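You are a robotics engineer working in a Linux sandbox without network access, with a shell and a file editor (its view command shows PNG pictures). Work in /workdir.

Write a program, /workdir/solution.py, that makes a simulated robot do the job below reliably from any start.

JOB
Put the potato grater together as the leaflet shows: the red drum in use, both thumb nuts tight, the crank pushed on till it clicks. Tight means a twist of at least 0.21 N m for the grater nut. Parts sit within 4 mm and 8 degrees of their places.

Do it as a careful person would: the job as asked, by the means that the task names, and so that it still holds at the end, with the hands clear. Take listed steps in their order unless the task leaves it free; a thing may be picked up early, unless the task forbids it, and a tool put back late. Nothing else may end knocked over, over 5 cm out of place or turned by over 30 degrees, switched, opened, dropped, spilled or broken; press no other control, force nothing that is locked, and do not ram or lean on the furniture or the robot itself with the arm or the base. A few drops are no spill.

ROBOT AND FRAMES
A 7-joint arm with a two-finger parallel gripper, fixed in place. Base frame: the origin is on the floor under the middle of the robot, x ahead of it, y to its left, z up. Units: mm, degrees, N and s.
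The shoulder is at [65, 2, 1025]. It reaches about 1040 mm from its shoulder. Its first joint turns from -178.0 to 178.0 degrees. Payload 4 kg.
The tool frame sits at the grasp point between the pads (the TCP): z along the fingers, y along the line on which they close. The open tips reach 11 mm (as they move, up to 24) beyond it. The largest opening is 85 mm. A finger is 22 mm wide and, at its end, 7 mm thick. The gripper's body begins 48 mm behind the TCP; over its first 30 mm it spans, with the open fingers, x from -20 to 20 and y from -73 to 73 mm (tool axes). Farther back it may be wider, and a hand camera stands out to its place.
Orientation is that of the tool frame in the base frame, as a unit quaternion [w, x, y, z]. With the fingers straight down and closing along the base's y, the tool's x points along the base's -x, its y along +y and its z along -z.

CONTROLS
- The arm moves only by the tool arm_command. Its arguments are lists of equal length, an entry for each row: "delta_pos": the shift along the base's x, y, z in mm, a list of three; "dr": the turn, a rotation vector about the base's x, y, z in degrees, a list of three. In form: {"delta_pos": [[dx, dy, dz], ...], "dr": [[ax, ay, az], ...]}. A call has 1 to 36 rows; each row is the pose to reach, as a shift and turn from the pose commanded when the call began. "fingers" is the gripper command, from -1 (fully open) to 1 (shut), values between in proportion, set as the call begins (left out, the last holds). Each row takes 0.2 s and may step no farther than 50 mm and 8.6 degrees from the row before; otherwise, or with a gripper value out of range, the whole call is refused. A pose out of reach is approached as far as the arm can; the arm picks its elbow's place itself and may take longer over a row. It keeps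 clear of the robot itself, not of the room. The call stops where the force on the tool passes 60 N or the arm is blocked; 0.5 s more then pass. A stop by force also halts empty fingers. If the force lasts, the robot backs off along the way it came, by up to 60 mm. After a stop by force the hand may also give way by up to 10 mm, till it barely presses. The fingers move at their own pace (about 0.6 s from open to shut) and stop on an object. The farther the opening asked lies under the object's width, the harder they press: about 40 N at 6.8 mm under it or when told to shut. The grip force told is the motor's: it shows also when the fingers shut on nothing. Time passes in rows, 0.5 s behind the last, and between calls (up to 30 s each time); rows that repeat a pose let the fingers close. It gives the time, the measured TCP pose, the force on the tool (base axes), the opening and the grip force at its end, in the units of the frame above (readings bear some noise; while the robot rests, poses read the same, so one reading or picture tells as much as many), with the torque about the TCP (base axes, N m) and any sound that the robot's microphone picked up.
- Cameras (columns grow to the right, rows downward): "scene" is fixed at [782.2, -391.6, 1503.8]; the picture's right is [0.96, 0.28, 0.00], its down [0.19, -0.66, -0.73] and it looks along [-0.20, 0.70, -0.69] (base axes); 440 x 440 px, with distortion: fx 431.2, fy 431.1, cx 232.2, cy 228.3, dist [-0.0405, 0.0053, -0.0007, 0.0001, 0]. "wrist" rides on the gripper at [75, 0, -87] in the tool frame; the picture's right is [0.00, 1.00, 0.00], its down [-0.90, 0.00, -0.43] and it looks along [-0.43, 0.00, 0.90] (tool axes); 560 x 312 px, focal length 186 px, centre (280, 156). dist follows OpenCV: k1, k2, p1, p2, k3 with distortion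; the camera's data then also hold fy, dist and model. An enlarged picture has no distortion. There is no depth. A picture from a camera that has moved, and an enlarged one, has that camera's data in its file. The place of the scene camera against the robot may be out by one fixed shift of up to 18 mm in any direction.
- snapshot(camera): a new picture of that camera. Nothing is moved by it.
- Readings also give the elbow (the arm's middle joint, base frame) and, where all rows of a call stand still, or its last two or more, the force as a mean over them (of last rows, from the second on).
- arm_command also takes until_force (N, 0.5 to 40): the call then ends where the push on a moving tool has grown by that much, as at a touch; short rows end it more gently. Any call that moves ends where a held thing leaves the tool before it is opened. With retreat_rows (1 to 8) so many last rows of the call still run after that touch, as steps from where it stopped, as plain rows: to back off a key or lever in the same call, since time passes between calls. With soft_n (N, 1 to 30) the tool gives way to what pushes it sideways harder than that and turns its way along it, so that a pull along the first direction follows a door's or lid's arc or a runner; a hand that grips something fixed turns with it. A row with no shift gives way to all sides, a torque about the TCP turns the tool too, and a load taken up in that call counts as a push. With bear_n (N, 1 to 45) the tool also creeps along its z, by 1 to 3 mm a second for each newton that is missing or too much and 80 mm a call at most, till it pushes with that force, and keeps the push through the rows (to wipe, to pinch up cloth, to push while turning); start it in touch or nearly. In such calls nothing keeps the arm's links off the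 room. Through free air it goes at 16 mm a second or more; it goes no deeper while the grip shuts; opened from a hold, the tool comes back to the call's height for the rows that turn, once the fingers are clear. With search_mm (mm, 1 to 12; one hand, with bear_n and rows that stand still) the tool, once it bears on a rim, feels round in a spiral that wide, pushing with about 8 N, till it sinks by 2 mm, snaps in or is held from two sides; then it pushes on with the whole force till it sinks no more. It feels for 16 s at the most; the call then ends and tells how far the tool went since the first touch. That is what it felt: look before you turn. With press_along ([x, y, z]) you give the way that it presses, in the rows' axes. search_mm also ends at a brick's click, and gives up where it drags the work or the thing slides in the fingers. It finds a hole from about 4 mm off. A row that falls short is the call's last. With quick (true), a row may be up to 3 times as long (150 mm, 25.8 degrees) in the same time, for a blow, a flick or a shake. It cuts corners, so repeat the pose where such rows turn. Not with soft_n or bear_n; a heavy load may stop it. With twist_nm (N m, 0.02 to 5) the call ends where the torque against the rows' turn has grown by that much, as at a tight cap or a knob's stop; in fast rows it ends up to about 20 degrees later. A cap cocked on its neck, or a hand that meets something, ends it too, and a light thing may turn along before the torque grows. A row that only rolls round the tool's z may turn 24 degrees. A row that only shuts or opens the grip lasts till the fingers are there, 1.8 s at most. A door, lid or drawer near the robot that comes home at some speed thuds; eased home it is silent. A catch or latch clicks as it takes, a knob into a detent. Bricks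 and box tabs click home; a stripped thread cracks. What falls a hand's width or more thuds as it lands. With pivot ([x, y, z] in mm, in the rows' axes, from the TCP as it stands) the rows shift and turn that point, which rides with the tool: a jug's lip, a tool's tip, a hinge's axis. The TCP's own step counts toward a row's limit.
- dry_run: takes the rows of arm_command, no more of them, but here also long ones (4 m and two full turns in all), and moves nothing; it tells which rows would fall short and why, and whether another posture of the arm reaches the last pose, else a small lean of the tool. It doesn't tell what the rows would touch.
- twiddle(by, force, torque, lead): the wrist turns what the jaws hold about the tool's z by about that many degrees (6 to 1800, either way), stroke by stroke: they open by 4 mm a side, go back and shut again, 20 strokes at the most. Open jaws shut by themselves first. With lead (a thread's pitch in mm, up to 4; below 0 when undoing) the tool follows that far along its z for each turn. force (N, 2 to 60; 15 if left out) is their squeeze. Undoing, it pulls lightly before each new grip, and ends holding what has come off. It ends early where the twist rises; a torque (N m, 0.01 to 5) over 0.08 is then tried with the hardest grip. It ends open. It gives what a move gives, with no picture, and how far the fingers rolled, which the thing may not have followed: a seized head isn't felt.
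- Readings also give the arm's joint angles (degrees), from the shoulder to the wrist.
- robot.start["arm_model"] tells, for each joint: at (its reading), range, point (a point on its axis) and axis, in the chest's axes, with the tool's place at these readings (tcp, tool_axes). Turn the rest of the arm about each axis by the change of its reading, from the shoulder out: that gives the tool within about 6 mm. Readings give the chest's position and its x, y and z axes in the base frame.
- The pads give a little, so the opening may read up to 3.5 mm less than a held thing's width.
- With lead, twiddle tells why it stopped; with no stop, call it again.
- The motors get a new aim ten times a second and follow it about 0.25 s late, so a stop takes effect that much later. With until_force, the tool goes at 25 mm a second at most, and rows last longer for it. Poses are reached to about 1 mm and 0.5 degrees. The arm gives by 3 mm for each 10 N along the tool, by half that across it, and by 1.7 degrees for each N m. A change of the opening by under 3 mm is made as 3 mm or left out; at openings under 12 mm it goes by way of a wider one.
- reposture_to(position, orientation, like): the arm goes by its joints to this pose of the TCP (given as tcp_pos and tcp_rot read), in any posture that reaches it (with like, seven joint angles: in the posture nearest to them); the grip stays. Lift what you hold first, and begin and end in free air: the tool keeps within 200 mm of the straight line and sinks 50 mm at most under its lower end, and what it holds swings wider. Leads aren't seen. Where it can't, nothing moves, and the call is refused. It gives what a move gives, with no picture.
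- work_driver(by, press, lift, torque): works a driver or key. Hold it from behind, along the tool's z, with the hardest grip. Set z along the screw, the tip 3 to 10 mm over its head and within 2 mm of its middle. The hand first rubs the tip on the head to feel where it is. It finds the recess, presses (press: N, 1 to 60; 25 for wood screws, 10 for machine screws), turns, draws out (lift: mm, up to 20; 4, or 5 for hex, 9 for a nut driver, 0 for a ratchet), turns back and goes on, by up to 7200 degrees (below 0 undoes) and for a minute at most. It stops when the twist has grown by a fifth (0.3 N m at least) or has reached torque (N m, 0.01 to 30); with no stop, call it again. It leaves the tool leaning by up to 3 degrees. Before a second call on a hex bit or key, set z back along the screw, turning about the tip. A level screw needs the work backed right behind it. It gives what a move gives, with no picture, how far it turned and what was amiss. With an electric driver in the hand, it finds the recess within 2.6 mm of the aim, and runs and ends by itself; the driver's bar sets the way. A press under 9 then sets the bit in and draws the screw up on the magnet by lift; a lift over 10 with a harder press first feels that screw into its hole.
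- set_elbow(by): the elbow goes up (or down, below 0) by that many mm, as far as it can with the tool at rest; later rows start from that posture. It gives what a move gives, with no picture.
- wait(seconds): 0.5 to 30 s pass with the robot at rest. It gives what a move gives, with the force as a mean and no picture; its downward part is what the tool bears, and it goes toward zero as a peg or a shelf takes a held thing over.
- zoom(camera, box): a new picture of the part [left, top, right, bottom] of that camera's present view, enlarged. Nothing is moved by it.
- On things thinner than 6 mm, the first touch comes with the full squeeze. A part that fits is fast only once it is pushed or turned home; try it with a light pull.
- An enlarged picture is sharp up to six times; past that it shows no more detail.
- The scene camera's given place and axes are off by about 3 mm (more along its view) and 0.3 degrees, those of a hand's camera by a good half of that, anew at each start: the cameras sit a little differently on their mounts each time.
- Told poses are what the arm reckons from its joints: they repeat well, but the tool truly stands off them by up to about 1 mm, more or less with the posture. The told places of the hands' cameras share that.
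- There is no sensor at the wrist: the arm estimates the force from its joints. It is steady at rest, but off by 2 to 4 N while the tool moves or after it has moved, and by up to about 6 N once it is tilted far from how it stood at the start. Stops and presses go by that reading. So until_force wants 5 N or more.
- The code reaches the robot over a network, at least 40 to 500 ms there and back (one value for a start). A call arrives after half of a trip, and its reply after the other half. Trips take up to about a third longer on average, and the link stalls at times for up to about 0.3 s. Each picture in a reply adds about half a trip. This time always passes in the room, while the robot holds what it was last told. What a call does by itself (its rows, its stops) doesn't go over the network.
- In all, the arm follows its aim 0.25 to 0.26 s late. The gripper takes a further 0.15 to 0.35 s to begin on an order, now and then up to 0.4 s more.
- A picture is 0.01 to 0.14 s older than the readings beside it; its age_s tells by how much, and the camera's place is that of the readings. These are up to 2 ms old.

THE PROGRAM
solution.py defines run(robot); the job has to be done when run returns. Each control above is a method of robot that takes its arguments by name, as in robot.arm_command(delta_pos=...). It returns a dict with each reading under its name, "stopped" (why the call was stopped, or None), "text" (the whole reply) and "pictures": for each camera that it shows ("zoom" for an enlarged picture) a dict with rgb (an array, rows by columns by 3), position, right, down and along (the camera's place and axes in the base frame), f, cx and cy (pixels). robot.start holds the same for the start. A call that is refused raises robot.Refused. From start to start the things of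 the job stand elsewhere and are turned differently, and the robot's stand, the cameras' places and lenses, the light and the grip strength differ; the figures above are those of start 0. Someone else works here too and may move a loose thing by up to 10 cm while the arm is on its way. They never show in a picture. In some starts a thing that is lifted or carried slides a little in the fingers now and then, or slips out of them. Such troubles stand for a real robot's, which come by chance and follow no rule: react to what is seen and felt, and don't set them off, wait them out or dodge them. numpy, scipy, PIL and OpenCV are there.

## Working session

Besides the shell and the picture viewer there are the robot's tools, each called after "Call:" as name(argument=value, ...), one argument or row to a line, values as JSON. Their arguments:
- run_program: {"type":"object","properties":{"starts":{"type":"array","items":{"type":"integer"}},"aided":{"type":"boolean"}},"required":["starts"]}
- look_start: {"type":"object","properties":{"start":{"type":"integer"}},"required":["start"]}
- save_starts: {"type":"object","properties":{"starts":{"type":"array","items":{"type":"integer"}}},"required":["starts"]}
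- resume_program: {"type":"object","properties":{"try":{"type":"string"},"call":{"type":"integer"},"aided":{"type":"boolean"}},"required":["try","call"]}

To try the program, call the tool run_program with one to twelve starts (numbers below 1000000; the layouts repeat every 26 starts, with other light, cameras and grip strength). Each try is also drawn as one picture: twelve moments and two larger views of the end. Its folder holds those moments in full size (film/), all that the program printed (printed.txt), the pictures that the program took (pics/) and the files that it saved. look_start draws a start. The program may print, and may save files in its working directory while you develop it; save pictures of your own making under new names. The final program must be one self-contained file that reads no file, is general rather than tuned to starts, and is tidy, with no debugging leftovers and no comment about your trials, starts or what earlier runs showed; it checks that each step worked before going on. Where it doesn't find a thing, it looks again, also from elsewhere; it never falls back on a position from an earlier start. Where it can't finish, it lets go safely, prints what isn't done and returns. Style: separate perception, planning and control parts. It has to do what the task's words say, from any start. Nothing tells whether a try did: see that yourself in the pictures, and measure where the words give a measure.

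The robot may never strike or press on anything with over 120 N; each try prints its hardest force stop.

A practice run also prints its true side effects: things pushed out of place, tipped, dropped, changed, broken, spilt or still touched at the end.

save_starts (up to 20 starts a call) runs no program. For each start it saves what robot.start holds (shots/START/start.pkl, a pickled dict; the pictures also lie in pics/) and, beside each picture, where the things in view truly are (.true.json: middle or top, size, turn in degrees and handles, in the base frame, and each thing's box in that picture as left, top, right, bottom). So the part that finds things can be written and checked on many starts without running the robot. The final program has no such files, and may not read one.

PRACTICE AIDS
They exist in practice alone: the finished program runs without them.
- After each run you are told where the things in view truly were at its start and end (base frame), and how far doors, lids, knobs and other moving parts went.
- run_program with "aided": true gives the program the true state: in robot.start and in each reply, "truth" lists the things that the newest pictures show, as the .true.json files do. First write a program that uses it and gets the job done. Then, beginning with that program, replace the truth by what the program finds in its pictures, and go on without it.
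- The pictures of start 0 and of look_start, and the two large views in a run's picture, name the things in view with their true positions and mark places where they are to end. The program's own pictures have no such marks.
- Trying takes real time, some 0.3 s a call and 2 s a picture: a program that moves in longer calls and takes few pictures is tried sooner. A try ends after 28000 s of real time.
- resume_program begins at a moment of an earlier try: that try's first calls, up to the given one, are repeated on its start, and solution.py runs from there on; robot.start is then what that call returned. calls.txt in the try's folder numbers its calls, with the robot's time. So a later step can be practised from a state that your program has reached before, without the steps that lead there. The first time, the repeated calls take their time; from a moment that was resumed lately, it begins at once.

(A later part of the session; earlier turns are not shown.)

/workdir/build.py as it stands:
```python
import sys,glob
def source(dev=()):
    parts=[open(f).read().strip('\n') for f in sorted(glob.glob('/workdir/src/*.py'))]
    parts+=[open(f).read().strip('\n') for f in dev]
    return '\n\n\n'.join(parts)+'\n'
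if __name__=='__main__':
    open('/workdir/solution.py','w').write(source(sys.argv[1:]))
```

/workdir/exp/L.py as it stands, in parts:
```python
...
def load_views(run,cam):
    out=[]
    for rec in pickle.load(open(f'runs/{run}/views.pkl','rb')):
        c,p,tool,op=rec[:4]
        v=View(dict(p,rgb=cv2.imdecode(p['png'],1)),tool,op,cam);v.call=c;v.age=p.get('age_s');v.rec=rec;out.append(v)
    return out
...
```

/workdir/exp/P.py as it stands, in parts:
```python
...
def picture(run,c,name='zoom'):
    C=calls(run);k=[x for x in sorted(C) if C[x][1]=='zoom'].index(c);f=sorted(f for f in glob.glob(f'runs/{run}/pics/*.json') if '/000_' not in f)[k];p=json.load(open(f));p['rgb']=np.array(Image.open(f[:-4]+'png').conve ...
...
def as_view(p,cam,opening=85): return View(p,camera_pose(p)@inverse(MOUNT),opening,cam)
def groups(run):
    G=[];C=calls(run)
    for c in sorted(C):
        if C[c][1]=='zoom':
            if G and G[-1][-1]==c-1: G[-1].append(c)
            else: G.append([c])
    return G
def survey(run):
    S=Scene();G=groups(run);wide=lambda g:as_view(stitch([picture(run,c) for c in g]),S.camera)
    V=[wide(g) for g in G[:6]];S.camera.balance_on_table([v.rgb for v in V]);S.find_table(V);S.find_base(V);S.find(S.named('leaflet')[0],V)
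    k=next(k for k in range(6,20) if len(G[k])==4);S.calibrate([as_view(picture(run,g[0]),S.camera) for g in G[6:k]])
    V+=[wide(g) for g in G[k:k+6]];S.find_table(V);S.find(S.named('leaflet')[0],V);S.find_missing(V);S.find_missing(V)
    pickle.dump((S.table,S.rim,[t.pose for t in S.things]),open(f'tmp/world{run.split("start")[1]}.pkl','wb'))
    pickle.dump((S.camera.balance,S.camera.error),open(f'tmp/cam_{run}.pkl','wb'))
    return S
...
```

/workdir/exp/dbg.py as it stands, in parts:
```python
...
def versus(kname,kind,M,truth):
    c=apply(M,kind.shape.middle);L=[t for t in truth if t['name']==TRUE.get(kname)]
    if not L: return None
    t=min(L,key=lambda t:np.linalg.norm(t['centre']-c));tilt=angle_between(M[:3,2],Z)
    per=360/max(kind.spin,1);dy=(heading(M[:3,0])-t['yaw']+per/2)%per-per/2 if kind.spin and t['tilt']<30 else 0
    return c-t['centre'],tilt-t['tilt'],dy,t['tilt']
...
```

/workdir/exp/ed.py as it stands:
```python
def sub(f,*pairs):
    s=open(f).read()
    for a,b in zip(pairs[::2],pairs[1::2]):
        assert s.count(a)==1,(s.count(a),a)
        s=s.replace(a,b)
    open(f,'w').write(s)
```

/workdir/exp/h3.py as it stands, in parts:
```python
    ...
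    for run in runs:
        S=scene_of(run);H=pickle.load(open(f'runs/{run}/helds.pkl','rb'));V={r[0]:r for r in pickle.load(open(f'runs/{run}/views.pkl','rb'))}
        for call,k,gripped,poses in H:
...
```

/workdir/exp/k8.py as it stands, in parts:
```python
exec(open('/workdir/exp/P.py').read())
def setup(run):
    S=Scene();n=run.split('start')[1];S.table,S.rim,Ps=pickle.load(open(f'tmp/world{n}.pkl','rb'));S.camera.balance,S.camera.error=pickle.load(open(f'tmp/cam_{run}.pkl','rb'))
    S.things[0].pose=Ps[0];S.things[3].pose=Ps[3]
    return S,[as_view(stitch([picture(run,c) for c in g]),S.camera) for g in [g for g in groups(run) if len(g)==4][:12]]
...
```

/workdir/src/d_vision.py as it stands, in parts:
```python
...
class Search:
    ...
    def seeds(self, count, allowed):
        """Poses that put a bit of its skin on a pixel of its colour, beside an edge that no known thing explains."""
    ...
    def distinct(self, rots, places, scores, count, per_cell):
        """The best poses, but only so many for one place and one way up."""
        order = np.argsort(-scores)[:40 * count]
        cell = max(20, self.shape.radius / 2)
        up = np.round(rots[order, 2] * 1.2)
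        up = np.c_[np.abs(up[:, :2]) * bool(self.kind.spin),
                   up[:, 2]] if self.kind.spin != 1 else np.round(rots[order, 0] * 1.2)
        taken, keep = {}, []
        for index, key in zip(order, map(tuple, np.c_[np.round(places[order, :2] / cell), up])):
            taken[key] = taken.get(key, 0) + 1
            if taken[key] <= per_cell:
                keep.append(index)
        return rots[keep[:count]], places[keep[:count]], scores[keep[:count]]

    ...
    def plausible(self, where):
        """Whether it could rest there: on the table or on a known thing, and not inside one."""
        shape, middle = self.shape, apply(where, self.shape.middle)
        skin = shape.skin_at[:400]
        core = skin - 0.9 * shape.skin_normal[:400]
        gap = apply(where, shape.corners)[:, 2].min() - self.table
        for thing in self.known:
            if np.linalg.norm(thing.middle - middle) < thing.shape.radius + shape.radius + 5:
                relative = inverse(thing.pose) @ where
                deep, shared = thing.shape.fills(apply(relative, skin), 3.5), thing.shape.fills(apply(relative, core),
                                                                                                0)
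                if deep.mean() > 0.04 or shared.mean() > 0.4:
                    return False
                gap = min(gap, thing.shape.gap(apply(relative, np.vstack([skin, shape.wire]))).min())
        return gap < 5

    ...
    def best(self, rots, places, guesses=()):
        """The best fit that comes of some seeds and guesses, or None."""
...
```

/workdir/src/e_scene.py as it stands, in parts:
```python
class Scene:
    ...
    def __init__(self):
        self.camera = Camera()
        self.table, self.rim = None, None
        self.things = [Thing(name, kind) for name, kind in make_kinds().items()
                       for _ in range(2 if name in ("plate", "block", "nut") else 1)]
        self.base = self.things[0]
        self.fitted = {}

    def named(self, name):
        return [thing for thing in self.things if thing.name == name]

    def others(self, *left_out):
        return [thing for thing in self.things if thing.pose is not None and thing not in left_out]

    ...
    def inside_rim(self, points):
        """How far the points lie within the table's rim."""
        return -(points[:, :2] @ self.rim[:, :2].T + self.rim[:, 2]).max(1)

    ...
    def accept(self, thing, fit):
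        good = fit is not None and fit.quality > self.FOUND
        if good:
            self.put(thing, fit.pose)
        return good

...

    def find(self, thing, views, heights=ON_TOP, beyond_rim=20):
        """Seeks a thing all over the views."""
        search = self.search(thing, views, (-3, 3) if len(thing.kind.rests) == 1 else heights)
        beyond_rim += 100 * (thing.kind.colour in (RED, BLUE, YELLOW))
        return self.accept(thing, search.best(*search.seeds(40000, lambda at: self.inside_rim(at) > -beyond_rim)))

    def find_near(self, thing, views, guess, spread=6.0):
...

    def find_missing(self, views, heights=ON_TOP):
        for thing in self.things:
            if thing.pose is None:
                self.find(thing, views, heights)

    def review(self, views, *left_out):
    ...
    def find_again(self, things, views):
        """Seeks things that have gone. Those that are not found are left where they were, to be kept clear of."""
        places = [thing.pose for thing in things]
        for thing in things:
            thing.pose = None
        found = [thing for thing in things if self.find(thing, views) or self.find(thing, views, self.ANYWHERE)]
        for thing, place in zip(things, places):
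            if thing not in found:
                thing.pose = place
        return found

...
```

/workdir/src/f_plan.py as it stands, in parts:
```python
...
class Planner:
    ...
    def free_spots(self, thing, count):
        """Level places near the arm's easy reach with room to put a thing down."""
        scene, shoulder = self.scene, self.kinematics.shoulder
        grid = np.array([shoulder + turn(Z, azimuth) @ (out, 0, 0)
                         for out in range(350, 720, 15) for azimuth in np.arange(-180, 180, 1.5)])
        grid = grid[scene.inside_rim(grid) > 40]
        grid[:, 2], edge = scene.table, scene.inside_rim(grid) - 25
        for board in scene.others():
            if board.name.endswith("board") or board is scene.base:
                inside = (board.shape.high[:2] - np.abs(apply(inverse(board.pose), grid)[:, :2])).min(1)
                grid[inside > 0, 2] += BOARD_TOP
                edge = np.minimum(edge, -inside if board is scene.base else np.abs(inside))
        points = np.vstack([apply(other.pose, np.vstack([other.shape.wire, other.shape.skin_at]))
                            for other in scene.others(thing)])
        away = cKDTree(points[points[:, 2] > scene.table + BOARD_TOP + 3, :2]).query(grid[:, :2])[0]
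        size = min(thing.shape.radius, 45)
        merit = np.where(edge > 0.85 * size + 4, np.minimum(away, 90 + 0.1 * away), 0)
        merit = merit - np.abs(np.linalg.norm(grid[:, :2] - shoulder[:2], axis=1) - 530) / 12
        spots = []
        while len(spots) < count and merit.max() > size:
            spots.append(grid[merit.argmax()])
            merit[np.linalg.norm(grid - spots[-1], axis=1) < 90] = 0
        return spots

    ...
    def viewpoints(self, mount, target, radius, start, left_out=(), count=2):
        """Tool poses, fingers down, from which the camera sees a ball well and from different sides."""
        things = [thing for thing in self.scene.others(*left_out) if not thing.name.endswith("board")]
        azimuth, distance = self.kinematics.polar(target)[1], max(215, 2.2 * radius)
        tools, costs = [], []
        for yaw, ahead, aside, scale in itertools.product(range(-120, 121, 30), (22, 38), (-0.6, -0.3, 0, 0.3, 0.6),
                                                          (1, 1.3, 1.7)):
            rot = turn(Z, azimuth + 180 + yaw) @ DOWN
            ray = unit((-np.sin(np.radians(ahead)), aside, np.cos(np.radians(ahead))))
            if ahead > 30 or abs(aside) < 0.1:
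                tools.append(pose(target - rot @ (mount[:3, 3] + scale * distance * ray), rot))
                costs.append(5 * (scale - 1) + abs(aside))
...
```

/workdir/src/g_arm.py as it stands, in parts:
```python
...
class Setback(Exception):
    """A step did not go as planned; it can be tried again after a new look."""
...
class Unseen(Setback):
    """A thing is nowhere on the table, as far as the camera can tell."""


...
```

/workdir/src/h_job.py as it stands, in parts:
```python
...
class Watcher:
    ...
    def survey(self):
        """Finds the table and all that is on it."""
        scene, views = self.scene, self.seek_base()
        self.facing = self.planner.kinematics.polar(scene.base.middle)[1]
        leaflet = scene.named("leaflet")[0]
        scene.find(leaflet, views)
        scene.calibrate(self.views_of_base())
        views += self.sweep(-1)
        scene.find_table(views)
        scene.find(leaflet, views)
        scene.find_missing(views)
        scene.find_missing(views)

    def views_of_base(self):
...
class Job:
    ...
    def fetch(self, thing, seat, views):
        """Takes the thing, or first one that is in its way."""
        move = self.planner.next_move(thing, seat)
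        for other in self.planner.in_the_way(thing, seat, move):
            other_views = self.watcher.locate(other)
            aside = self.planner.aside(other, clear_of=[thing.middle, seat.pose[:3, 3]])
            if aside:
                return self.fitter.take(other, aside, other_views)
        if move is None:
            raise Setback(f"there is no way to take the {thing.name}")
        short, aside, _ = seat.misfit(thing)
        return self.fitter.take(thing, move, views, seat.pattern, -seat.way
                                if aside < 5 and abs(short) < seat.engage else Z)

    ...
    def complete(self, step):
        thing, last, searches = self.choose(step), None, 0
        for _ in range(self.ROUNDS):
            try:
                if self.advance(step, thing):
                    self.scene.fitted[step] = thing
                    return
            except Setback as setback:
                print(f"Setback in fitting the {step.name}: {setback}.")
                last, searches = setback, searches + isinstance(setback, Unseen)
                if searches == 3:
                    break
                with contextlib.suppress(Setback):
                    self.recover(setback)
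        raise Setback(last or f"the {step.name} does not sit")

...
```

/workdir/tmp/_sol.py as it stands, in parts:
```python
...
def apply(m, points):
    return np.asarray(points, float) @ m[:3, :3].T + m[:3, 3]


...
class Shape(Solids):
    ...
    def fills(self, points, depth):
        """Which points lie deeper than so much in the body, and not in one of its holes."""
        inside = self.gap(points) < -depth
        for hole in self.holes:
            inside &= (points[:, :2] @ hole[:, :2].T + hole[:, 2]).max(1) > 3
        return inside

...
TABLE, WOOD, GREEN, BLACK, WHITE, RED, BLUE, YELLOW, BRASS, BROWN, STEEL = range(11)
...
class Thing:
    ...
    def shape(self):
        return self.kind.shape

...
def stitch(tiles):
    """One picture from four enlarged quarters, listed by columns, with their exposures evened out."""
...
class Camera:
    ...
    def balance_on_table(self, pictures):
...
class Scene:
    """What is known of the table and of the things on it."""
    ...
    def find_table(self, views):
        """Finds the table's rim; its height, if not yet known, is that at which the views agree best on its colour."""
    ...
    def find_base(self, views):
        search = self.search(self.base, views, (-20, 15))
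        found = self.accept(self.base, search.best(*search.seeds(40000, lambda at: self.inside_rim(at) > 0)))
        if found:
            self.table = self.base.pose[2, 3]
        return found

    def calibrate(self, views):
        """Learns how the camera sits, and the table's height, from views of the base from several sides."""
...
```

View /workdir/tmp/m.png

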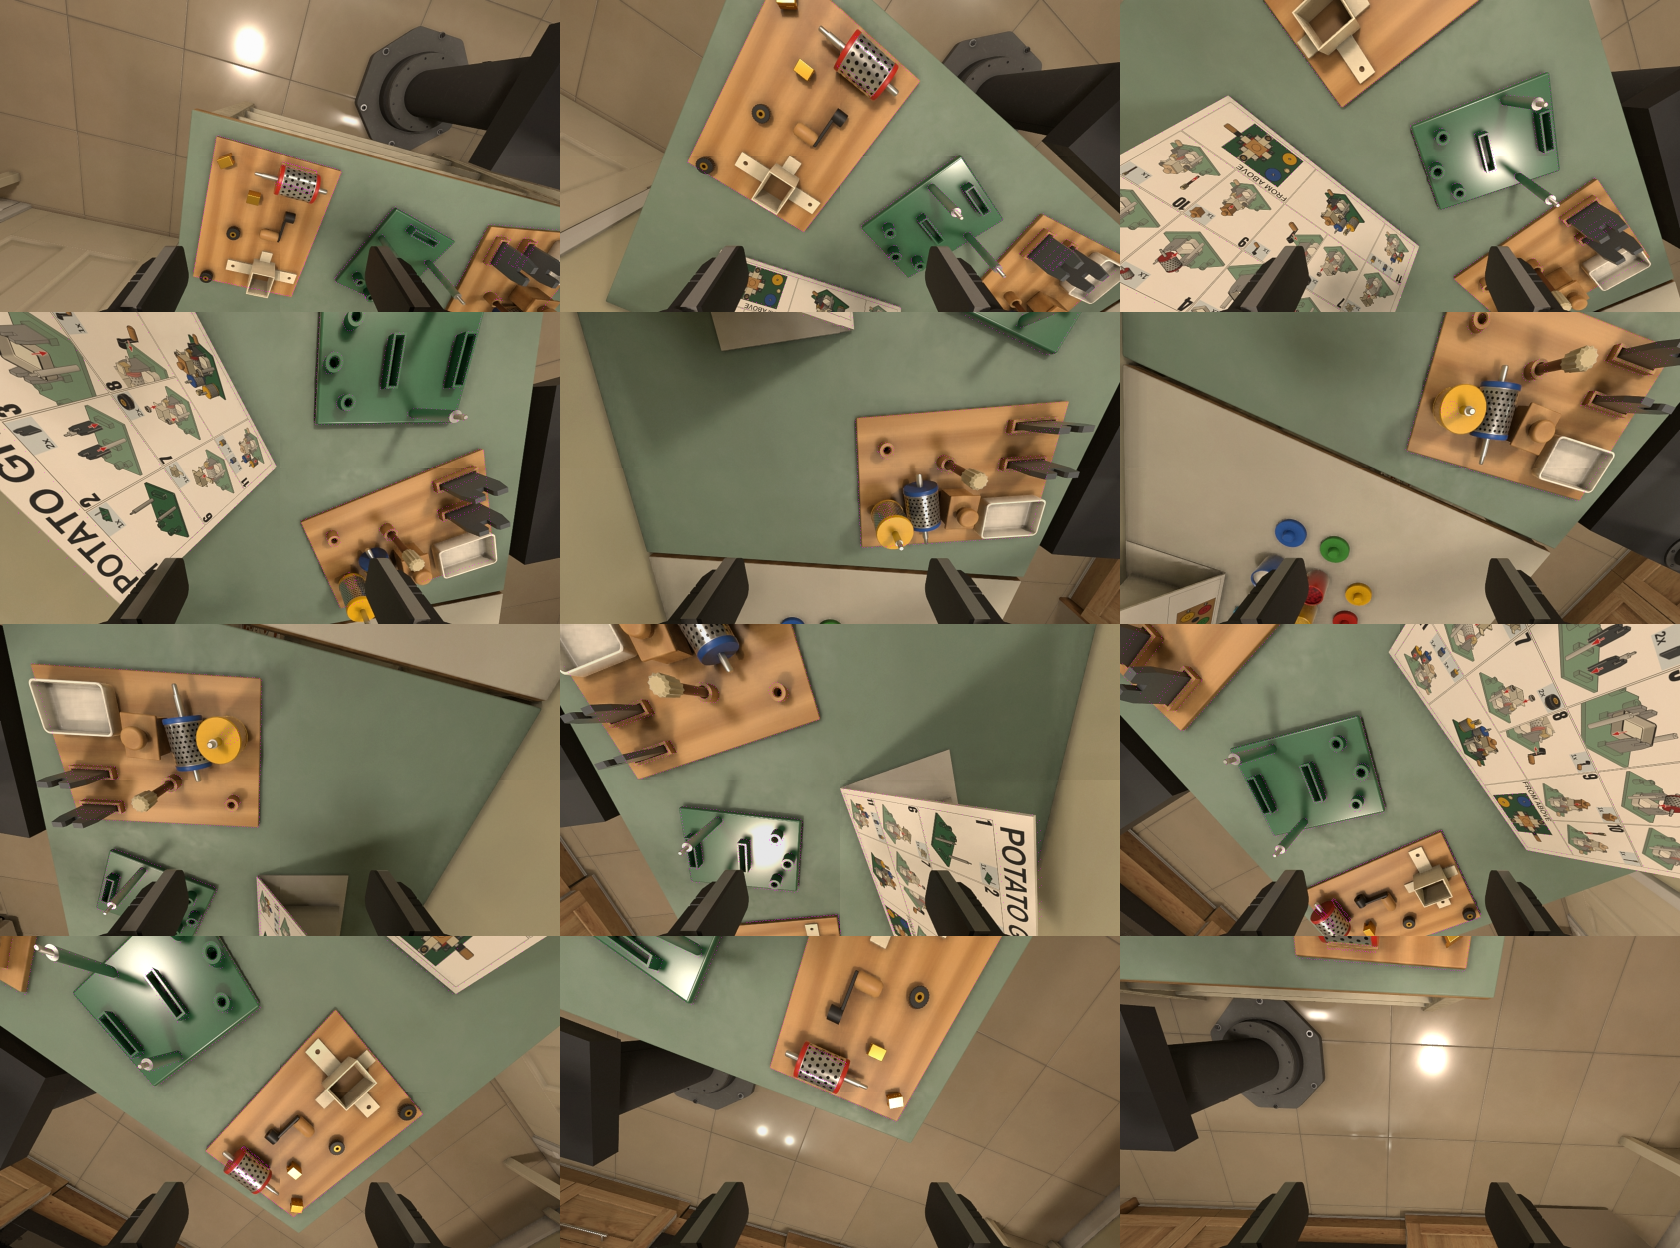

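```bash
cd /workdir; python3 - <<'E'
exec(open('exp/ed.py').read())
sub('src/e_scene.py',
'''    def find(self, thing, views, heights=ON_TOP, beyond_rim=20):
        """Seeks a thing all over the views."""
        search = self.search(thing, views, (-3, 3) if len(thing.kind.rests) == 1 else heights)
        beyond_rim += 100 * (thing.kind.colour in (RED, BLUE, YELLOW))
        return self.accept(thing, search.best(*search.seeds(40000, lambda at: self.inside_rim(at) > -beyond_rim)))
''','''    def best_fit(self, thing, views, heights=ON_TOP):
        """The best fit for a thing all over the views, or None."""
        search = self.search(thing, views, (-3, 3) if len(thing.kind.rests) == 1 else heights)
        beyond_rim = 120 if thing.kind.colour in (RED, BLUE, YELLOW) else 20
        return search.best(*search.seeds(40000, lambda at: self.inside_rim(at) > -beyond_rim))

    def find(self, thing, views, heights=ON_TOP):
        return self.accept(thing, self.best_fit(thing, views, heights))

    def find_boards(self, views):
        """Seeks the boards in either order: they are of one size, and under its parts one may pass for the other."""
        outcomes = []
        for order in itertools.permutations(self.boards):
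            evidence = 0.0
            for board in order:
                board.pose = None
            for board in order:
                fit = self.best_fit(board, views)
                if fit and fit.quality > 0.45:
                    board.pose, evidence = fit.pose, evidence + fit.evidence
            outcomes.append((evidence, [board.pose for board in self.boards]))
        for board, where in zip(self.boards, max(outcomes, key=lambda outcome: outcome[0])[1]):
            board.pose = where
''',
'''        self.base = self.things[0]
''','''        self.base, self.boards = self.things[0], self.named("socket board") + self.named("parts board")
''',
'''    def find_missing(self, views, heights=ON_TOP):
        for thing in self.things:
            if thing.pose is None:
                self.find(thing, views, heights)
''','''    def find_all(self, views):
        """Seeks the boards and the parts twice, since knowing what hides what helps with both."""
        for _ in range(2):
            self.find_boards(views)
            for thing in self.things:
                if thing.pose is None:
                    self.find(thing, views)
''')
sub('src/h_job.py',
'''        scene.find_missing(views)
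        scene.find_missing(views)
''','''        scene.find_all(views)
''',
'''            raise Setback(f"there is no way to take the {thing.name}")
''','''            thing.pose = None
            raise Unseen(f"the {thing.name} is not to be seen where it can be taken")
''',
'''                if searches == 3:''','''                if searches == 4:''')
sub('src/g_arm.py','''"""A thing is nowhere on the table, as far as the camera can tell."""''','''"""A thing is nowhere within reach, as far as the camera can tell."""''')
sub('src/f_plan.py','''if board.name.endswith("board") or board is scene.base:''','''if board in scene.boards or board is scene.base:''',
'''        things = [thing for thing in self.scene.others(*left_out) if not thing.name.endswith("board")]
''','''        things = self.scene.others(*left_out, *self.scene.boards)
''')
sub('src/d_vision.py',
'''        """Whether it could rest there: on the table or on a known thing, and not inside one."""''',
'''        """Whether it could rest there: on the table or on a known thing but the leaflet, and not inside one."""''',
'''                deep, shared = thing.shape.fills(apply(relative, skin), 3.5), thing.shape.fills(apply(relative, core),
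                                                                                                0)
                if deep.mean() > 0.04 or shared.mean() > 0.4:
                    return False
                gap = min(gap, thing.shape.gap(apply(relative, np.vstack([skin, shape.wire]))).min())
''','''                deep = thing.shape.fills(apply(relative, skin), 3.5)
                shared = thing.shape.fills(apply(relative, core), 0)
                if deep.mean() > 0.04 or shared.mean() > 0.4:
                    return False
                if thing.name != "leaflet":
                    gap = min(gap, thing.shape.gap(apply(relative, np.vstack([skin, shape.wire]))).min())
''',
'''        up = np.round(rots[order, 2] * 1.2)
        up = np.c_[np.abs(up[:, :2]) * bool(self.kind.spin),
                   up[:, 2]] if self.kind.spin != 1 else np.round(rots[order, 0] * 1.2)
''','''        up = np.round(rots[order, 0 if self.kind.spin == 1 else 2] * 1.2)
        if self.kind.spin != 1:
            up[:, :2] = np.abs(up[:, :2]) * bool(self.kind.spin)
''')
sub('exp/P.py','S.find_missing(V);S.find_missing(V)','S.find_all(V)')
E
grep -n "find_missing" -r src dev exp/L.py exp/P.py; cat dev/hooks.py; ls shots; ls runs | tr '\n' ' '
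```

```text
import pickle, time, traceback
from PIL import Image
np.set_printoptions(legacy='1.25', precision=1, suppress=True, linewidth=200)
DEV = dict(calls=0, t=0, job=None, truth=[], n=0, state=None, t0=time.time())
LOG = open('log.txt', 'w')
def log(*a):
    print(f"[{DEV['calls']} {DEV['t']:.0f}s]", *a, file=LOG, flush=True)
class Proxy:
    def __init__(s, r): s.r = r; s.Refused = r.Refused; s.start = r.start
    def __getattr__(s, name):
        def f(**k):
            DEV['calls'] += 1
            r = getattr(s.r, name)(**k)
            DEV['t'] = r.get('time_s', DEV['t'])
            if 'truth' in r: DEV['truth'] = r['truth']
            if name != 'zoom':
                o = {a: (np.round(b, 2).tolist() if a != 'like' else '') for a, b in k.items() if a not in ('delta_pos', 'dr', 'position', 'orientation')}
                extra = [l for l in r['text'].split('\n') if l.split(':')[0] not in ('time_s', 'tcp_pos', 'tcp_rot', 'contact_force', 'torque', 'width', 'finger_force', 'joint angles', 'elbow', 'chest position', 'chest axes', "joints allow a turn about the tool's z of", 'mean force') and l.strip()]
                log('  .', name[:7], len(k.get('dr', ())), o or '', r['tcp_pos'], 'F', r['contact_force'], 'M', r['torque'], 'w', r['width'], 'q', np.round(r['joint angles']).astype(int), '|'.join(extra)[:330])
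            return r
        return f
def _wrap(cls, name, before=None, after=None):
    old = getattr(cls, name)
    def new(self, *a, **k):
        try: before and before(self, *a, **k)
        except Exception: log('HOOK', traceback.format_exc()[-300:])
        r = old(self, *a, **k)
        try: after and after(self, r, *a, **k)
        except Exception: log('HOOK', traceback.format_exc()[-300:])
        return r
    setattr(cls, name, new)
def _draw(v, shape, where):
    im = v.rgb.copy()
    P = apply(where, shape.seen_edges(apply(inverse(where), v.eye), 300)[0]); P = P[v.shows(P, [])]
    for x, y in v.project(P)[0].round().astype(int): im[y, x] = (0, 255, 255)
    return im
def _save(tag, views, shape, where):
    DEV['n'] += 1
    ims = [_draw(v, shape, where) if where is not None else v.rgb for v in views]
    Image.fromarray(np.hstack(ims)).save(f"o{DEV['calls']:03d}_{tag.replace(' ', '')}.jpg", quality=90)
def _name(shape):
    return next(t.name for t in DEV['job'].scene.things if t.shape is shape)
def _rel(m):
    b = DEV['job'].scene.base.pose; r = inverse(b) @ m
    return f"{r[:3, 3]} z{r[:3, 2].round(2).tolist()} x{r[:3, 0].round(2).tolist()}"
def _fs(f): return 'None' if f is None else f"q{f.quality:.2f} e{f.edges:.2f} c{f.colour:.2f} s{f.shown:.1f}"
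_refine = refine
def refine(shape, start, views, screens, span=3.0, give=FREE, *a, **k):
    f = _refine(shape, start, views, screens, span, give, *a, **k)
    import sys
    who = sys._getframe(1).f_code.co_name
    if who == 'fit': who = sys._getframe(2).f_code.co_name
    if who == 'unseated': log('FINAL', _name(shape), _fs(f))
    elif sys._getframe(1).f_locals.get('carrier') is None and who not in ('best', 'prefer_seat', '<listcomp>', '<genexpr>', 'polish', 'find_on_shaft', 'fit_in_seat', 'review', 'fit_held', 'square_up', 'calibrate') and who != 'fit_held' and sys._getframe(1).f_locals.get('pinch') is None:
        log(who, _name(shape), _fs(f), 'moved', apply(f.pose, shape.middle) - apply(start, shape.middle), rotvec(f.pose[:3, :3] @ start[:3, :3].T), _rel(f.pose))
        _save(who + '_' + _name(shape), views[-2:] if who != 'take' else views[-1:], shape, f.pose)
    elif who == 'review' and f.quality < .62: log(who, _name(shape), _fs(f))
    return f
TRUE = {'plate':'side plate','block':'bearing block','yellow drum':'fine drum','blue drum':'medium drum','red drum':'coarse drum','dish':'catch dish','chute':'feed chute','pusher':'potato pusher','brush':'drum brush','nut':'grater nut','crank':'grater crank', 'base': 'grater base'}
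HELDS = []
def _err(name, shape, where, axes=np.eye(3)):
    c = apply(where, shape.middle); L = [t for t in DEV['truth'] if t['name'] == TRUE.get(name)]
    if not L: return ''
    t = min(L, key=lambda t: np.linalg.norm(c - t['centre']))
    return f"err{axes.T @ (c - t['centre'])} t{angle_between(where[:3, 2], Z) - t['tilt']:.0f}"
def _held(self, r, thing, gripped, view):
    gripped = view.tool @ gripped[0]
    f, slid = r; T = view.tool[:3, :3]
    log('held', thing.name, 'SLID' * slid, _fs(f), 'moved', T.T @ (apply(f.pose, thing.shape.middle) - apply(gripped, thing.shape.middle)), T.T @ rotvec(f.pose[:3, :3] @ gripped[:3, :3].T), _err(thing.name, thing.shape, f.pose, T))
    _save('held_' + thing.name, [view], thing.shape, f.pose)
    HELDS.append((DEV['calls'], self.things.index(thing), gripped, [t.pose for t in self.things]))
_wrap(Scene, 'fit_held', after=_held)
_wrap(Scene, 'square_up', after=lambda s, r, t, v: log('square', t.name, round(t.tilt, 1), _err(t.name, t.shape, t.pose)))
def _best(self, f, *a):
    if len(self.views) <= 2 or f is None or f.quality < .6: log('search', _name(self.shape), len(self.views), _fs(f), (apply(f.pose, self.shape.middle), round(angle_between(f.pose[:3, 2], Z)), _rel(f.pose) if DEV['job'].scene.base.pose is not None else '') if f else '')
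    if len(self.views) <= 2: _save('search_' + _name(self.shape), self.views, self.shape, f and f.pose)
_wrap(Search, 'best', after=_best)
def _move(self, m, thing, *a, **k):
    if isinstance(m, tuple): m = m[0]
    log('PLAN', thing.name, m and (m.seat.name, round(m.cost, 1), 'open', m.opening, 'w', m.hold.width, 'tcp', m.hold.tool[:3, 3], 'lean', m.pick is not None and round(angle_between(m.pick[:3, 2], -Z)), round(angle_between((m.goal @ m.hold.tool)[:3, 2], -Z))))
_wrap(Planner, 'next_move', after=_move)
_wrap(Watcher, 'doubtful_steps', after=lambda s, r: (log('DOUBT', [x.name for x in r]), DEV['truth'] and truth(DEV['job'])))
_wrap(Scene, 'fit_in_seat', after=lambda s, f, t, v, seat, *a: (log('INSEAT', t.name, _fs(f), apply(inverse(seat.pose) @ f.pose, t.shape.middle) - t.shape.middle, _err(t.name, t.shape, f.pose, s.base.pose[:3, :3])), _save('inseat_' + t.name, v, t.shape, f.pose)))
_wrap(Scene, 'fit_carrier', after=lambda s, f, c, v, h: (log('sight', c.name, _fs(f), 'moved', apply(f.pose, c.shape.middle) - c.middle, rotvec(f.pose[:3, :3] @ c.pose[:3, :3].T)), _save('sight_' + c.name, [v], c.shape, f.pose)))
_wrap(Fitter, 'nudge', before=lambda *a: log('NUDGE'))
_wrap(Planner, 'aside', after=_move)
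_wrap(Planner, 'in_the_way', after=lambda s, r, *a: r and log('INTHEWAY', [t.name for t in r]))
_wrap(Scene, 'calibrate', after=lambda s, *a: log('CAL', s.camera.error[:3, 3], rotvec(s.camera.error[:3, :3]).round(2).tolist(), s.table, s.base.middle))
_wrap(Fitter, 'slide_in', after=lambda s, r, home, seat, *a, **k: log('INSERT', seat.name, 'short', round(s.short_of(home, seat), 1)))
_wrap(Seat, 'misfit', after=lambda s, r, t: log('MISFIT', t.name, np.round(r, 1)) if r[1] < 30 else None)
def _snap(self, *a, **k):
    S = self.scene
    st = dict(table=S.table, rim=S.rim, poses=[t.pose for t in S.things], fitted={SEATS.index(a): S.things.index(b) for a, b in S.fitted.items()}, balance=S.camera.balance, error=S.camera.error, facing=self.watcher.facing, fast=[S.things.index(t) for t in self.fitter.fast], mount=self.arm.mount, start={k: DEV['start'][k] for k in ('arm_model', 'chest position')}, cam=(self.arm.focal, self.arm.centre, self.arm.frame))
    pickle.dump(st, open(f"state{DEV['calls']:03d}.pkl", 'wb'))
    log('STEP', a[0].name if a else '')
_wrap(Job, 'complete', before=_snap, after=lambda s, *a: DEV['truth'] and truth(s))
_view_init = View.__init__
VIEWS = []
def _vi(self, picture, tool, opening, camera):
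    _view_init(self, picture, tool, opening, camera)
    VIEWS.append((DEV['calls'], dict({k: v for k, v in picture.items() if k != 'rgb'}, png=cv2.imencode('.png', picture['rgb'])[1] if DEV.get('keep', 1) else None), tool, opening, DEV['truth']))
View.__init__ = _vi
_sb = Setback.__init__
def _sbi(self, *a): _sb(self, *a); log('SETBACK', *a)
Setback.__init__ = _sbi
def make_job(robot):
    st = DEV['state']
    if st is None:
        job = Job(Proxy(robot), robot.start); DEV['job'] = job; DEV['start'] = robot.start
        return job
    start = dict(robot.start, **st['start'])
    start['pictures'] = {'wrist': dict(position=np.zeros(3), right=X, down=Y, along=Z, f=st['cam'][0], cx=st['cam'][1][0], cy=st['cam'][1][1], rgb=np.zeros((312, 560, 3), np.uint8))}
    start['pictures']['scene'] = start['pictures']['wrist']
    job = Job(Proxy(robot), start); DEV['job'] = job; S = job.scene; DEV['start'] = start
    S.table, S.rim, S.camera.balance, S.camera.error, job.watcher.facing, job.arm.mount = (st[k] for k in ('table', 'rim', 'balance', 'error', 'facing', 'mount'))
    for t, p in zip(S.things, st['poses']): t.pose = p
    S.fitted = {SEATS[a]: S.things[b] for a, b in st['fitted'].items()}
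    job.watcher.survey = lambda: None
    job.fitter.fast = {S.things[k] for k in st.get('fast', [])}
    return job
def main(job): job.run()
def run(robot):
    try:
        main(make_job(robot))
    except Exception:
        log(traceback.format_exc()); print('CRASH')
    finally:
        try: _snap(DEV['job'])
        except Exception: pass
        pickle.dump(VIEWS, open('views.pkl', 'wb')); pickle.dump(HELDS, open('helds.pkl', 'wb'))
        log('real', round(time.time() - DEV['t0']), 'cpu', round(time.process_time()))
def truth(job, final=False):
    T = job.arm.robot.r.snapshot(camera='scene').get('truth', []); DEV['calls'] += 1
    T = T + [t for t in DEV['truth'] if not any(t['name'] == u['name'] and np.linalg.norm(np.subtract(t['centre'], u['centre'])) < 20 for u in T)]
    names = {'plate':'side plate','block':'bearing block','yellow drum':'fine drum','blue drum':'medium drum','red drum':'coarse drum','dish':'catch dish','chute':'feed chute','pusher':'potato pusher','brush':'drum brush','nut':'grater nut','crank':'grater crank'}
    B = [t for t in T if t['name'] == 'grater base']
    if B: DEV['base'] = B[0]
    if 'base' not in DEV: return
    b = job.scene.base.pose; out = []; worst = 0
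    off = apply(b, job.scene.base.shape.middle) - DEV['base']['centre'] + (0, 0, -.5)
    for step, thing in job.scene.fitted.items():
        c = apply(b @ step.pose, thing.shape.middle) - off
        L = [t for t in T if t['name'] == names[step.name]]
        if not L: out.append(step.name + '?'); continue
        t = min(L, key=lambda t: np.linalg.norm(c - t['centre'])); d = b[:3, :3].T @ (t['centre'] - c); tilt = min(t['tilt'], abs(t['tilt'] - 90))
        worst = max(worst, np.linalg.norm(d))
        if np.linalg.norm(d) > 2 or tilt > 2: out.append(f"{step.name}{d}t{tilt}")
    log('TRUTH', len(job.scene.fitted), f'worst {worst:.1f}', 'baseoff', off, ' '.join(out))
0
1
10
11
12
15
18
2
3
4
5
6
7
8
9
002_start0 003_start1 004_start1 005_start12 006_start0 006_start1 006_start10 006_start11 006_start2 006_start3 006_start4 006_start5 006_start6 006_start7 006_start8 006_start9 007_start1 008_start5 009_start5 010_start5 011_start5 012_start5 013_start5 014_start0 014_start1 014_start10 014_start11 014_start12 014_start2 014_start3 014_start4 014_start6 014_start7 014_start8 014_start9 015_start1 015_start3 016_start0 016_start11 016_start12 016_start2 016_start4 016_start5 016_start6 016_start7 016_start8 016_start9 017_start9 018_start0 018_start10 018_start11 018_start12 018_start6 018_start7 018_start8 019_start6 020_start0 020_start1 020_start28 020_start3 020_start30 020_start34 020_start38 021_start38 022_start38 023_start34 024_start38 025_start34 026_start26 026_start31 026_start32 026_start33 026_start35 026_start36 026_start37 027_start26 028_start13 028_start14 028_start15 028_start16 028_start17 028_start18 030_start18 
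```

Call:
save_starts(
  starts=[13,14,16,17],
)

```text
shots/13: start.pkl, pics/000_scene.true.json, pics/000_wrist.true.json
shots/14: start.pkl, pics/000_scene.true.json, pics/000_wrist.true.json
shots/16: start.pkl, pics/000_scene.true.json, pics/000_wrist.true.json
shots/17: start.pkl, pics/000_scene.true.json, pics/000_wrist.true.json
```

```bash
cd /workdir; cat > exp/s9.py <<'E'
# survey regression: s9.py RUN...
exec(open('/workdir/exp/P.py').read())
def views_of(run,cam):
    if os.path.exists(f'runs/{run}/views.pkl'): V=load_views(run,cam)
    else:
        V=[as_view(stitch([picture(run,c) for c in g]) if len(g)==4 else picture(run,g[0]),cam) for g in groups(run)[:17]]
    w=V[0].width
    k=next(k for k in range(6,20) if V[k].width==w)
    return V[:6],V[6:k],V[k:k+6]
_bf=Scene.best_fit;LOGS=[]
def bf(s,t,*a):
    f=_bf(s,t,*a);LOGS.append((t.name,f));return f
Scene.best_fit=bf
for run in sys.argv[1:]:
    t0=time.time();LOGS.clear()
    S=Scene();A,C,B=views_of(run,S.camera);S.camera.balance_on_table([v.rgb for v in A]);S.find_table(A);S.find_base(A);L=S.named('leaflet')[0];S.find(L,A)
    S.calibrate(C);V=A+B;S.find_table(V);S.find(L,V);S.find_all(V)
    n=int(run.split('start')[1]);T=json.load(open(f'shots/{n%26}/pics/000_scene.true.json'))['things']
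    bad=[]
    for t in S.things:
        if t.pose is None: bad.append(t.name+' NONE');continue
        r=versus(t.name,t.kind,t.pose,T)
        if r and t.name not in('base',) and (np.linalg.norm(r[0][:2])>4 or abs(r[1])>10 or abs(r[2])>8): bad.append(f'{t.name} {r[0].round()} t{r[1]:.0f} y{r[2]:.0f}')
    bl=[f'{n[0]}{f.evidence:.2f}/{f.quality:.2f}' if f else n[0]+'-' for n,f in LOGS if n.endswith('board')]
    low=sorted((round(float(f.quality),2),n) for n,f in LOGS if f and not n.endswith('board'))[:2]
    print(run,round(time.time()-t0),bad,' '.join(bl),low,flush=True)
    pickle.dump((S.table,S.rim,[t.pose for t in S.things]),open(f'tmp/world{n}.pkl','wb'))
E
export OMP_NUM_THREADS=1
(python3 exp/s9.py 028_start15 028_start18 028_start13 028_start14 028_start16 028_start17 020_start0 020_start1 020_start3 020_start28 > tmp/s9a.txt 2>&1 &) ; timeout 570 python3 exp/s9.py 026_start26 026_start31 026_start32 026_start33 026_start35 026_start36 026_start37 020_start30 020_start34 020_start38 > tmp/s9b.txt 2>&1; cat tmp/s9a.txt tmp/s9b.txt
```

```text
028_start15 65 ['block [1. 2. 0.] t89 y1'] s0.70/0.62 p0.06/0.53 p1.39/0.72 s0.66/0.58 s1.40/0.73 p1.62/0.82 p1.62/0.82 s1.38/0.72 [(0.62, 'blue drum'), (0.64, 'block')]
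028_start18 65 [] s2.03/0.74 p1.64/0.75 p1.63/0.75 s2.02/0.74 s2.72/0.86 p1.95/0.86 p1.95/0.86 s2.71/0.86 [(0.7, 'block'), (0.73, 'block')]
028_start13 61 [] s2.35/0.74 p1.66/0.76 p1.66/0.76 s2.36/0.74 s3.05/0.87 p1.98/0.88 p1.98/0.88 s3.05/0.87 [(0.76, 'block'), (0.8, 'brush')]
028_start14 64 [] s1.60/0.67 p1.26/0.70 p1.26/0.70 s1.59/0.67 s2.36/0.81 p1.52/0.82 p1.54/0.82 s2.36/0.81 [(0.71, 'brush'), (0.72, 'block')]
028_start16 60 [] s1.60/0.67 p0.90/0.70 p0.90/0.70 s1.58/0.67 s2.49/0.82 p0.99/0.77 p1.07/0.75 s0.40/0.64 [(0.69, 'nut'), (0.71, 'brush')]
028_start17 63 ['block [ 2. -2.  1.] t21 y1', 'block [ 1. -0. 10.] t14 y2'] s1.65/0.66 p1.27/0.72 p1.27/0.72 s1.65/0.66 s2.63/0.82 p1.52/0.84 p1.51/0.84 s2.64/0.82 [(0.69, 'block'), (0.7, 'nut')]
020_start0 59 [] s1.81/0.68 p1.09/0.70 p1.08/0.70 s1.80/0.68 s2.70/0.83 p1.17/0.79 p1.24/0.79 s2.71/0.83 [(0.71, 'nut'), (0.72, 'block')]
020_start1 63 [] s1.00/0.60 p1.25/0.72 p1.25/0.72 s1.00/0.60 s1.77/0.75 p1.44/0.82 p1.43/0.82 s1.79/0.76 [(0.7, 'block'), (0.72, 'brush')]
026_start26 59 [] s1.98/0.69 p1.15/0.71 p1.15/0.71 s1.98/0.69 s2.91/0.84 p1.42/0.82 p1.42/0.77 s0.92/0.70 [(0.64, 'nut'), (0.74, 'nut')]
026_start31 62 [] s1.83/0.70 p1.53/0.75 p1.52/0.75 s1.83/0.70 s2.56/0.84 p1.81/0.87 p1.81/0.87 s2.57/0.84 [(0.66, 'block'), (0.73, 'red drum')]
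026_start32 63 [] s1.44/0.67 p1.29/0.72 p1.28/0.72 s1.44/0.67 s2.17/0.80 p1.49/0.82 p1.49/0.82 s2.17/0.80 [(0.65, 'brush'), (0.68, 'block')]
026_start33 60 [] s1.37/0.68 p1.71/0.76 p1.71/0.76 s1.38/0.68 s2.09/0.82 p2.04/0.88 p2.04/0.88 s2.09/0.82 [(0.67, 'block'), (0.73, 'block')]
026_start35 64 [] s1.40/0.66 p1.44/0.74 p1.44/0.74 s1.40/0.66 s2.19/0.81 p1.61/0.82 p1.61/0.82 s2.20/0.81 [(0.74, 'dish'), (0.74, 'leaflet')]
026_start36 64 [] s1.47/0.66 p1.57/0.74 p1.57/0.74 s1.46/0.66 s2.57/0.85 p1.80/0.84 p1.80/0.84 s2.56/0.85 [(0.74, 'block'), (0.75, 'brush')]
026_start37 63 ['block [1. 5. 5.] t-61 y0'] s1.43/0.63 p1.60/0.75 p1.59/0.75 s1.43/0.63 s2.48/0.82 p1.75/0.84 p1.74/0.84 s2.48/0.82 [(0.67, 'block'), (0.7, 'nut')]
020_start30 67 ['block [-3. -0.  2.] t60 y-0'] s0.62/0.57 p0.89/0.66 p0.88/0.66 s0.63/0.57 s1.10/0.67 p0.67/0.69 p0.68/0.69 s1.09/0.67 [(0.61, 'red drum'), (0.62, 'nut')]
020_start34 69 [] s2.15/0.74 p1.52/0.74 p1.51/0.74 s2.15/0.74 s2.63/0.85 p1.78/0.86 p1.78/0.86 s2.62/0.85 [(0.78, 'block'), (0.78, 'red drum')]
```

```bash
cd /workdir; pgrep -af s9.py; tail -2 tmp/s9a.txt; python3 - <<'E'
exec(open('exp/ed.py').read())
sub('src/e_scene.py',
'''    def best_fit(self, thing, views, heights=ON_TOP):''','''    def best_fit(self, thing, views, heights=ON_TOP, guesses=()):''',
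'''        return search.best(*search.seeds(40000, lambda at: self.inside_rim(at) > -beyond_rim))
''','''        return search.best(*search.seeds(40000, lambda at: self.inside_rim(at) > -beyond_rim), guesses)
''',
'''        outcomes = []
        for order in itertools''','''        guesses, outcomes = [board.pose for board in self.boards if board.pose is not None], []
        for order in itertools''',
'''self.best_fit(board, views)''','''self.best_fit(board, views, guesses=guesses)''')
E
sed -i 's/def bf(s,t,\*a):/def bf(s,t,*a,**k):/; s/f=_bf(s,t,\*a);/f=_bf(s,t,*a,**k);/' exp/s9.py
export OMP_NUM_THREADS=1
(python3 exp/s9.py 028_start15 028_start16 020_start3 020_start28 018_start12 > tmp/s9a.txt 2>&1 &) ; timeout 570 python3 exp/s9.py 026_start26 020_start30 020_start38 018_start8 016_start4 > tmp/s9b.txt 2>&1; sleep 15; cat tmp/s9a.txt tmp/s9b.txt
```

```text
020_start3 70 [] s2.13/0.72 p1.87/0.79 p1.88/0.79 s2.14/0.72 s3.00/0.87 p2.24/0.91 p2.24/0.91 s2.99/0.86 [(0.72, 'block'), (0.77, 'block')]
020_start28 70 [] s1.95/0.69 p1.74/0.79 p1.74/0.79 s1.95/0.69 s2.69/0.85 p1.98/0.90 p1.99/0.90 s2.69/0.85 [(0.72, 'block'), (0.76, 'pusher')]
028_start15 63 ['block [1. 2. 0.] t89 y1'] s0.70/0.62 p0.06/0.53 p1.39/0.72 s0.66/0.58 s1.40/0.73 p1.62/0.82 p1.62/0.82 s1.38/0.72 [(0.62, 'blue drum'), (0.64, 'block')]
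028_start16 63 [] s1.60/0.67 p0.90/0.70 p0.90/0.70 s1.58/0.67 s2.49/0.82 p1.02/0.77 p1.07/0.75 s0.40/0.64 [(0.69, 'nut'), (0.71, 'brush')]
020_start3 63 [] s2.13/0.72 p1.87/0.79 p1.88/0.79 s2.14/0.72 s3.00/0.87 p2.24/0.91 p2.24/0.91 s2.99/0.86 [(0.72, 'block'), (0.77, 'block')]
020_start28 63 [] s1.95/0.69 p1.74/0.79 p1.74/0.79 s1.95/0.69 s2.69/0.85 p1.99/0.90 p1.99/0.90 s2.69/0.85 [(0.72, 'block'), (0.76, 'pusher')]
018_start12 62 [] s1.43/0.64 p1.17/0.69 p1.17/0.69 s1.42/0.64 s2.38/0.80 p1.41/0.79 p1.41/0.79 s2.38/0.80 [(0.66, 'red drum'), (0.67, 'block')]
026_start26 58 [] s1.98/0.69 p1.15/0.71 p1.15/0.71 s1.98/0.69 s2.92/0.84 p1.42/0.82 p1.42/0.77 s0.92/0.70 [(0.64, 'nut'), (0.74, 'nut')]
020_start30 65 ['block [-3. -0.  2.] t60 y-0'] s0.62/0.57 p0.89/0.66 p0.88/0.66 s0.63/0.57 s1.10/0.67 p0.98/0.73 p0.98/0.73 s1.10/0.67 [(0.61, 'red drum'), (0.62, 'nut')]
020_start38 57 [] s1.68/0.67 p1.25/0.73 p1.25/0.73 s1.67/0.67 s2.41/0.81 p1.43/0.83 p1.43/0.83 s2.41/0.81 [(0.68, 'block'), (0.7, 'blue drum')]
018_start8 58 [] s1.66/0.69 p1.31/0.72 p1.31/0.72 s1.65/0.69 s2.30/0.82 p1.63/0.85 p1.63/0.85 s2.29/0.82 [(0.71, 'block'), (0.72, 'block')]
016_start4 67 [] s2.25/0.72 p1.61/0.75 p1.60/0.75 s2.25/0.72 s3.07/0.86 p1.77/0.85 p1.77/0.85 s3.06/0.86 [(0.72, 'leaflet'), (0.73, 'brush')]
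```

```bash
cd /workdir; python3 wrap.py; python3 build.py dev/hooks.py; cp -r src src_v6; python3 -c "import ast;ast.parse(open('solution.py').read())"; awk 'length>120' src/*.py | head
```

```text
(no output)
```

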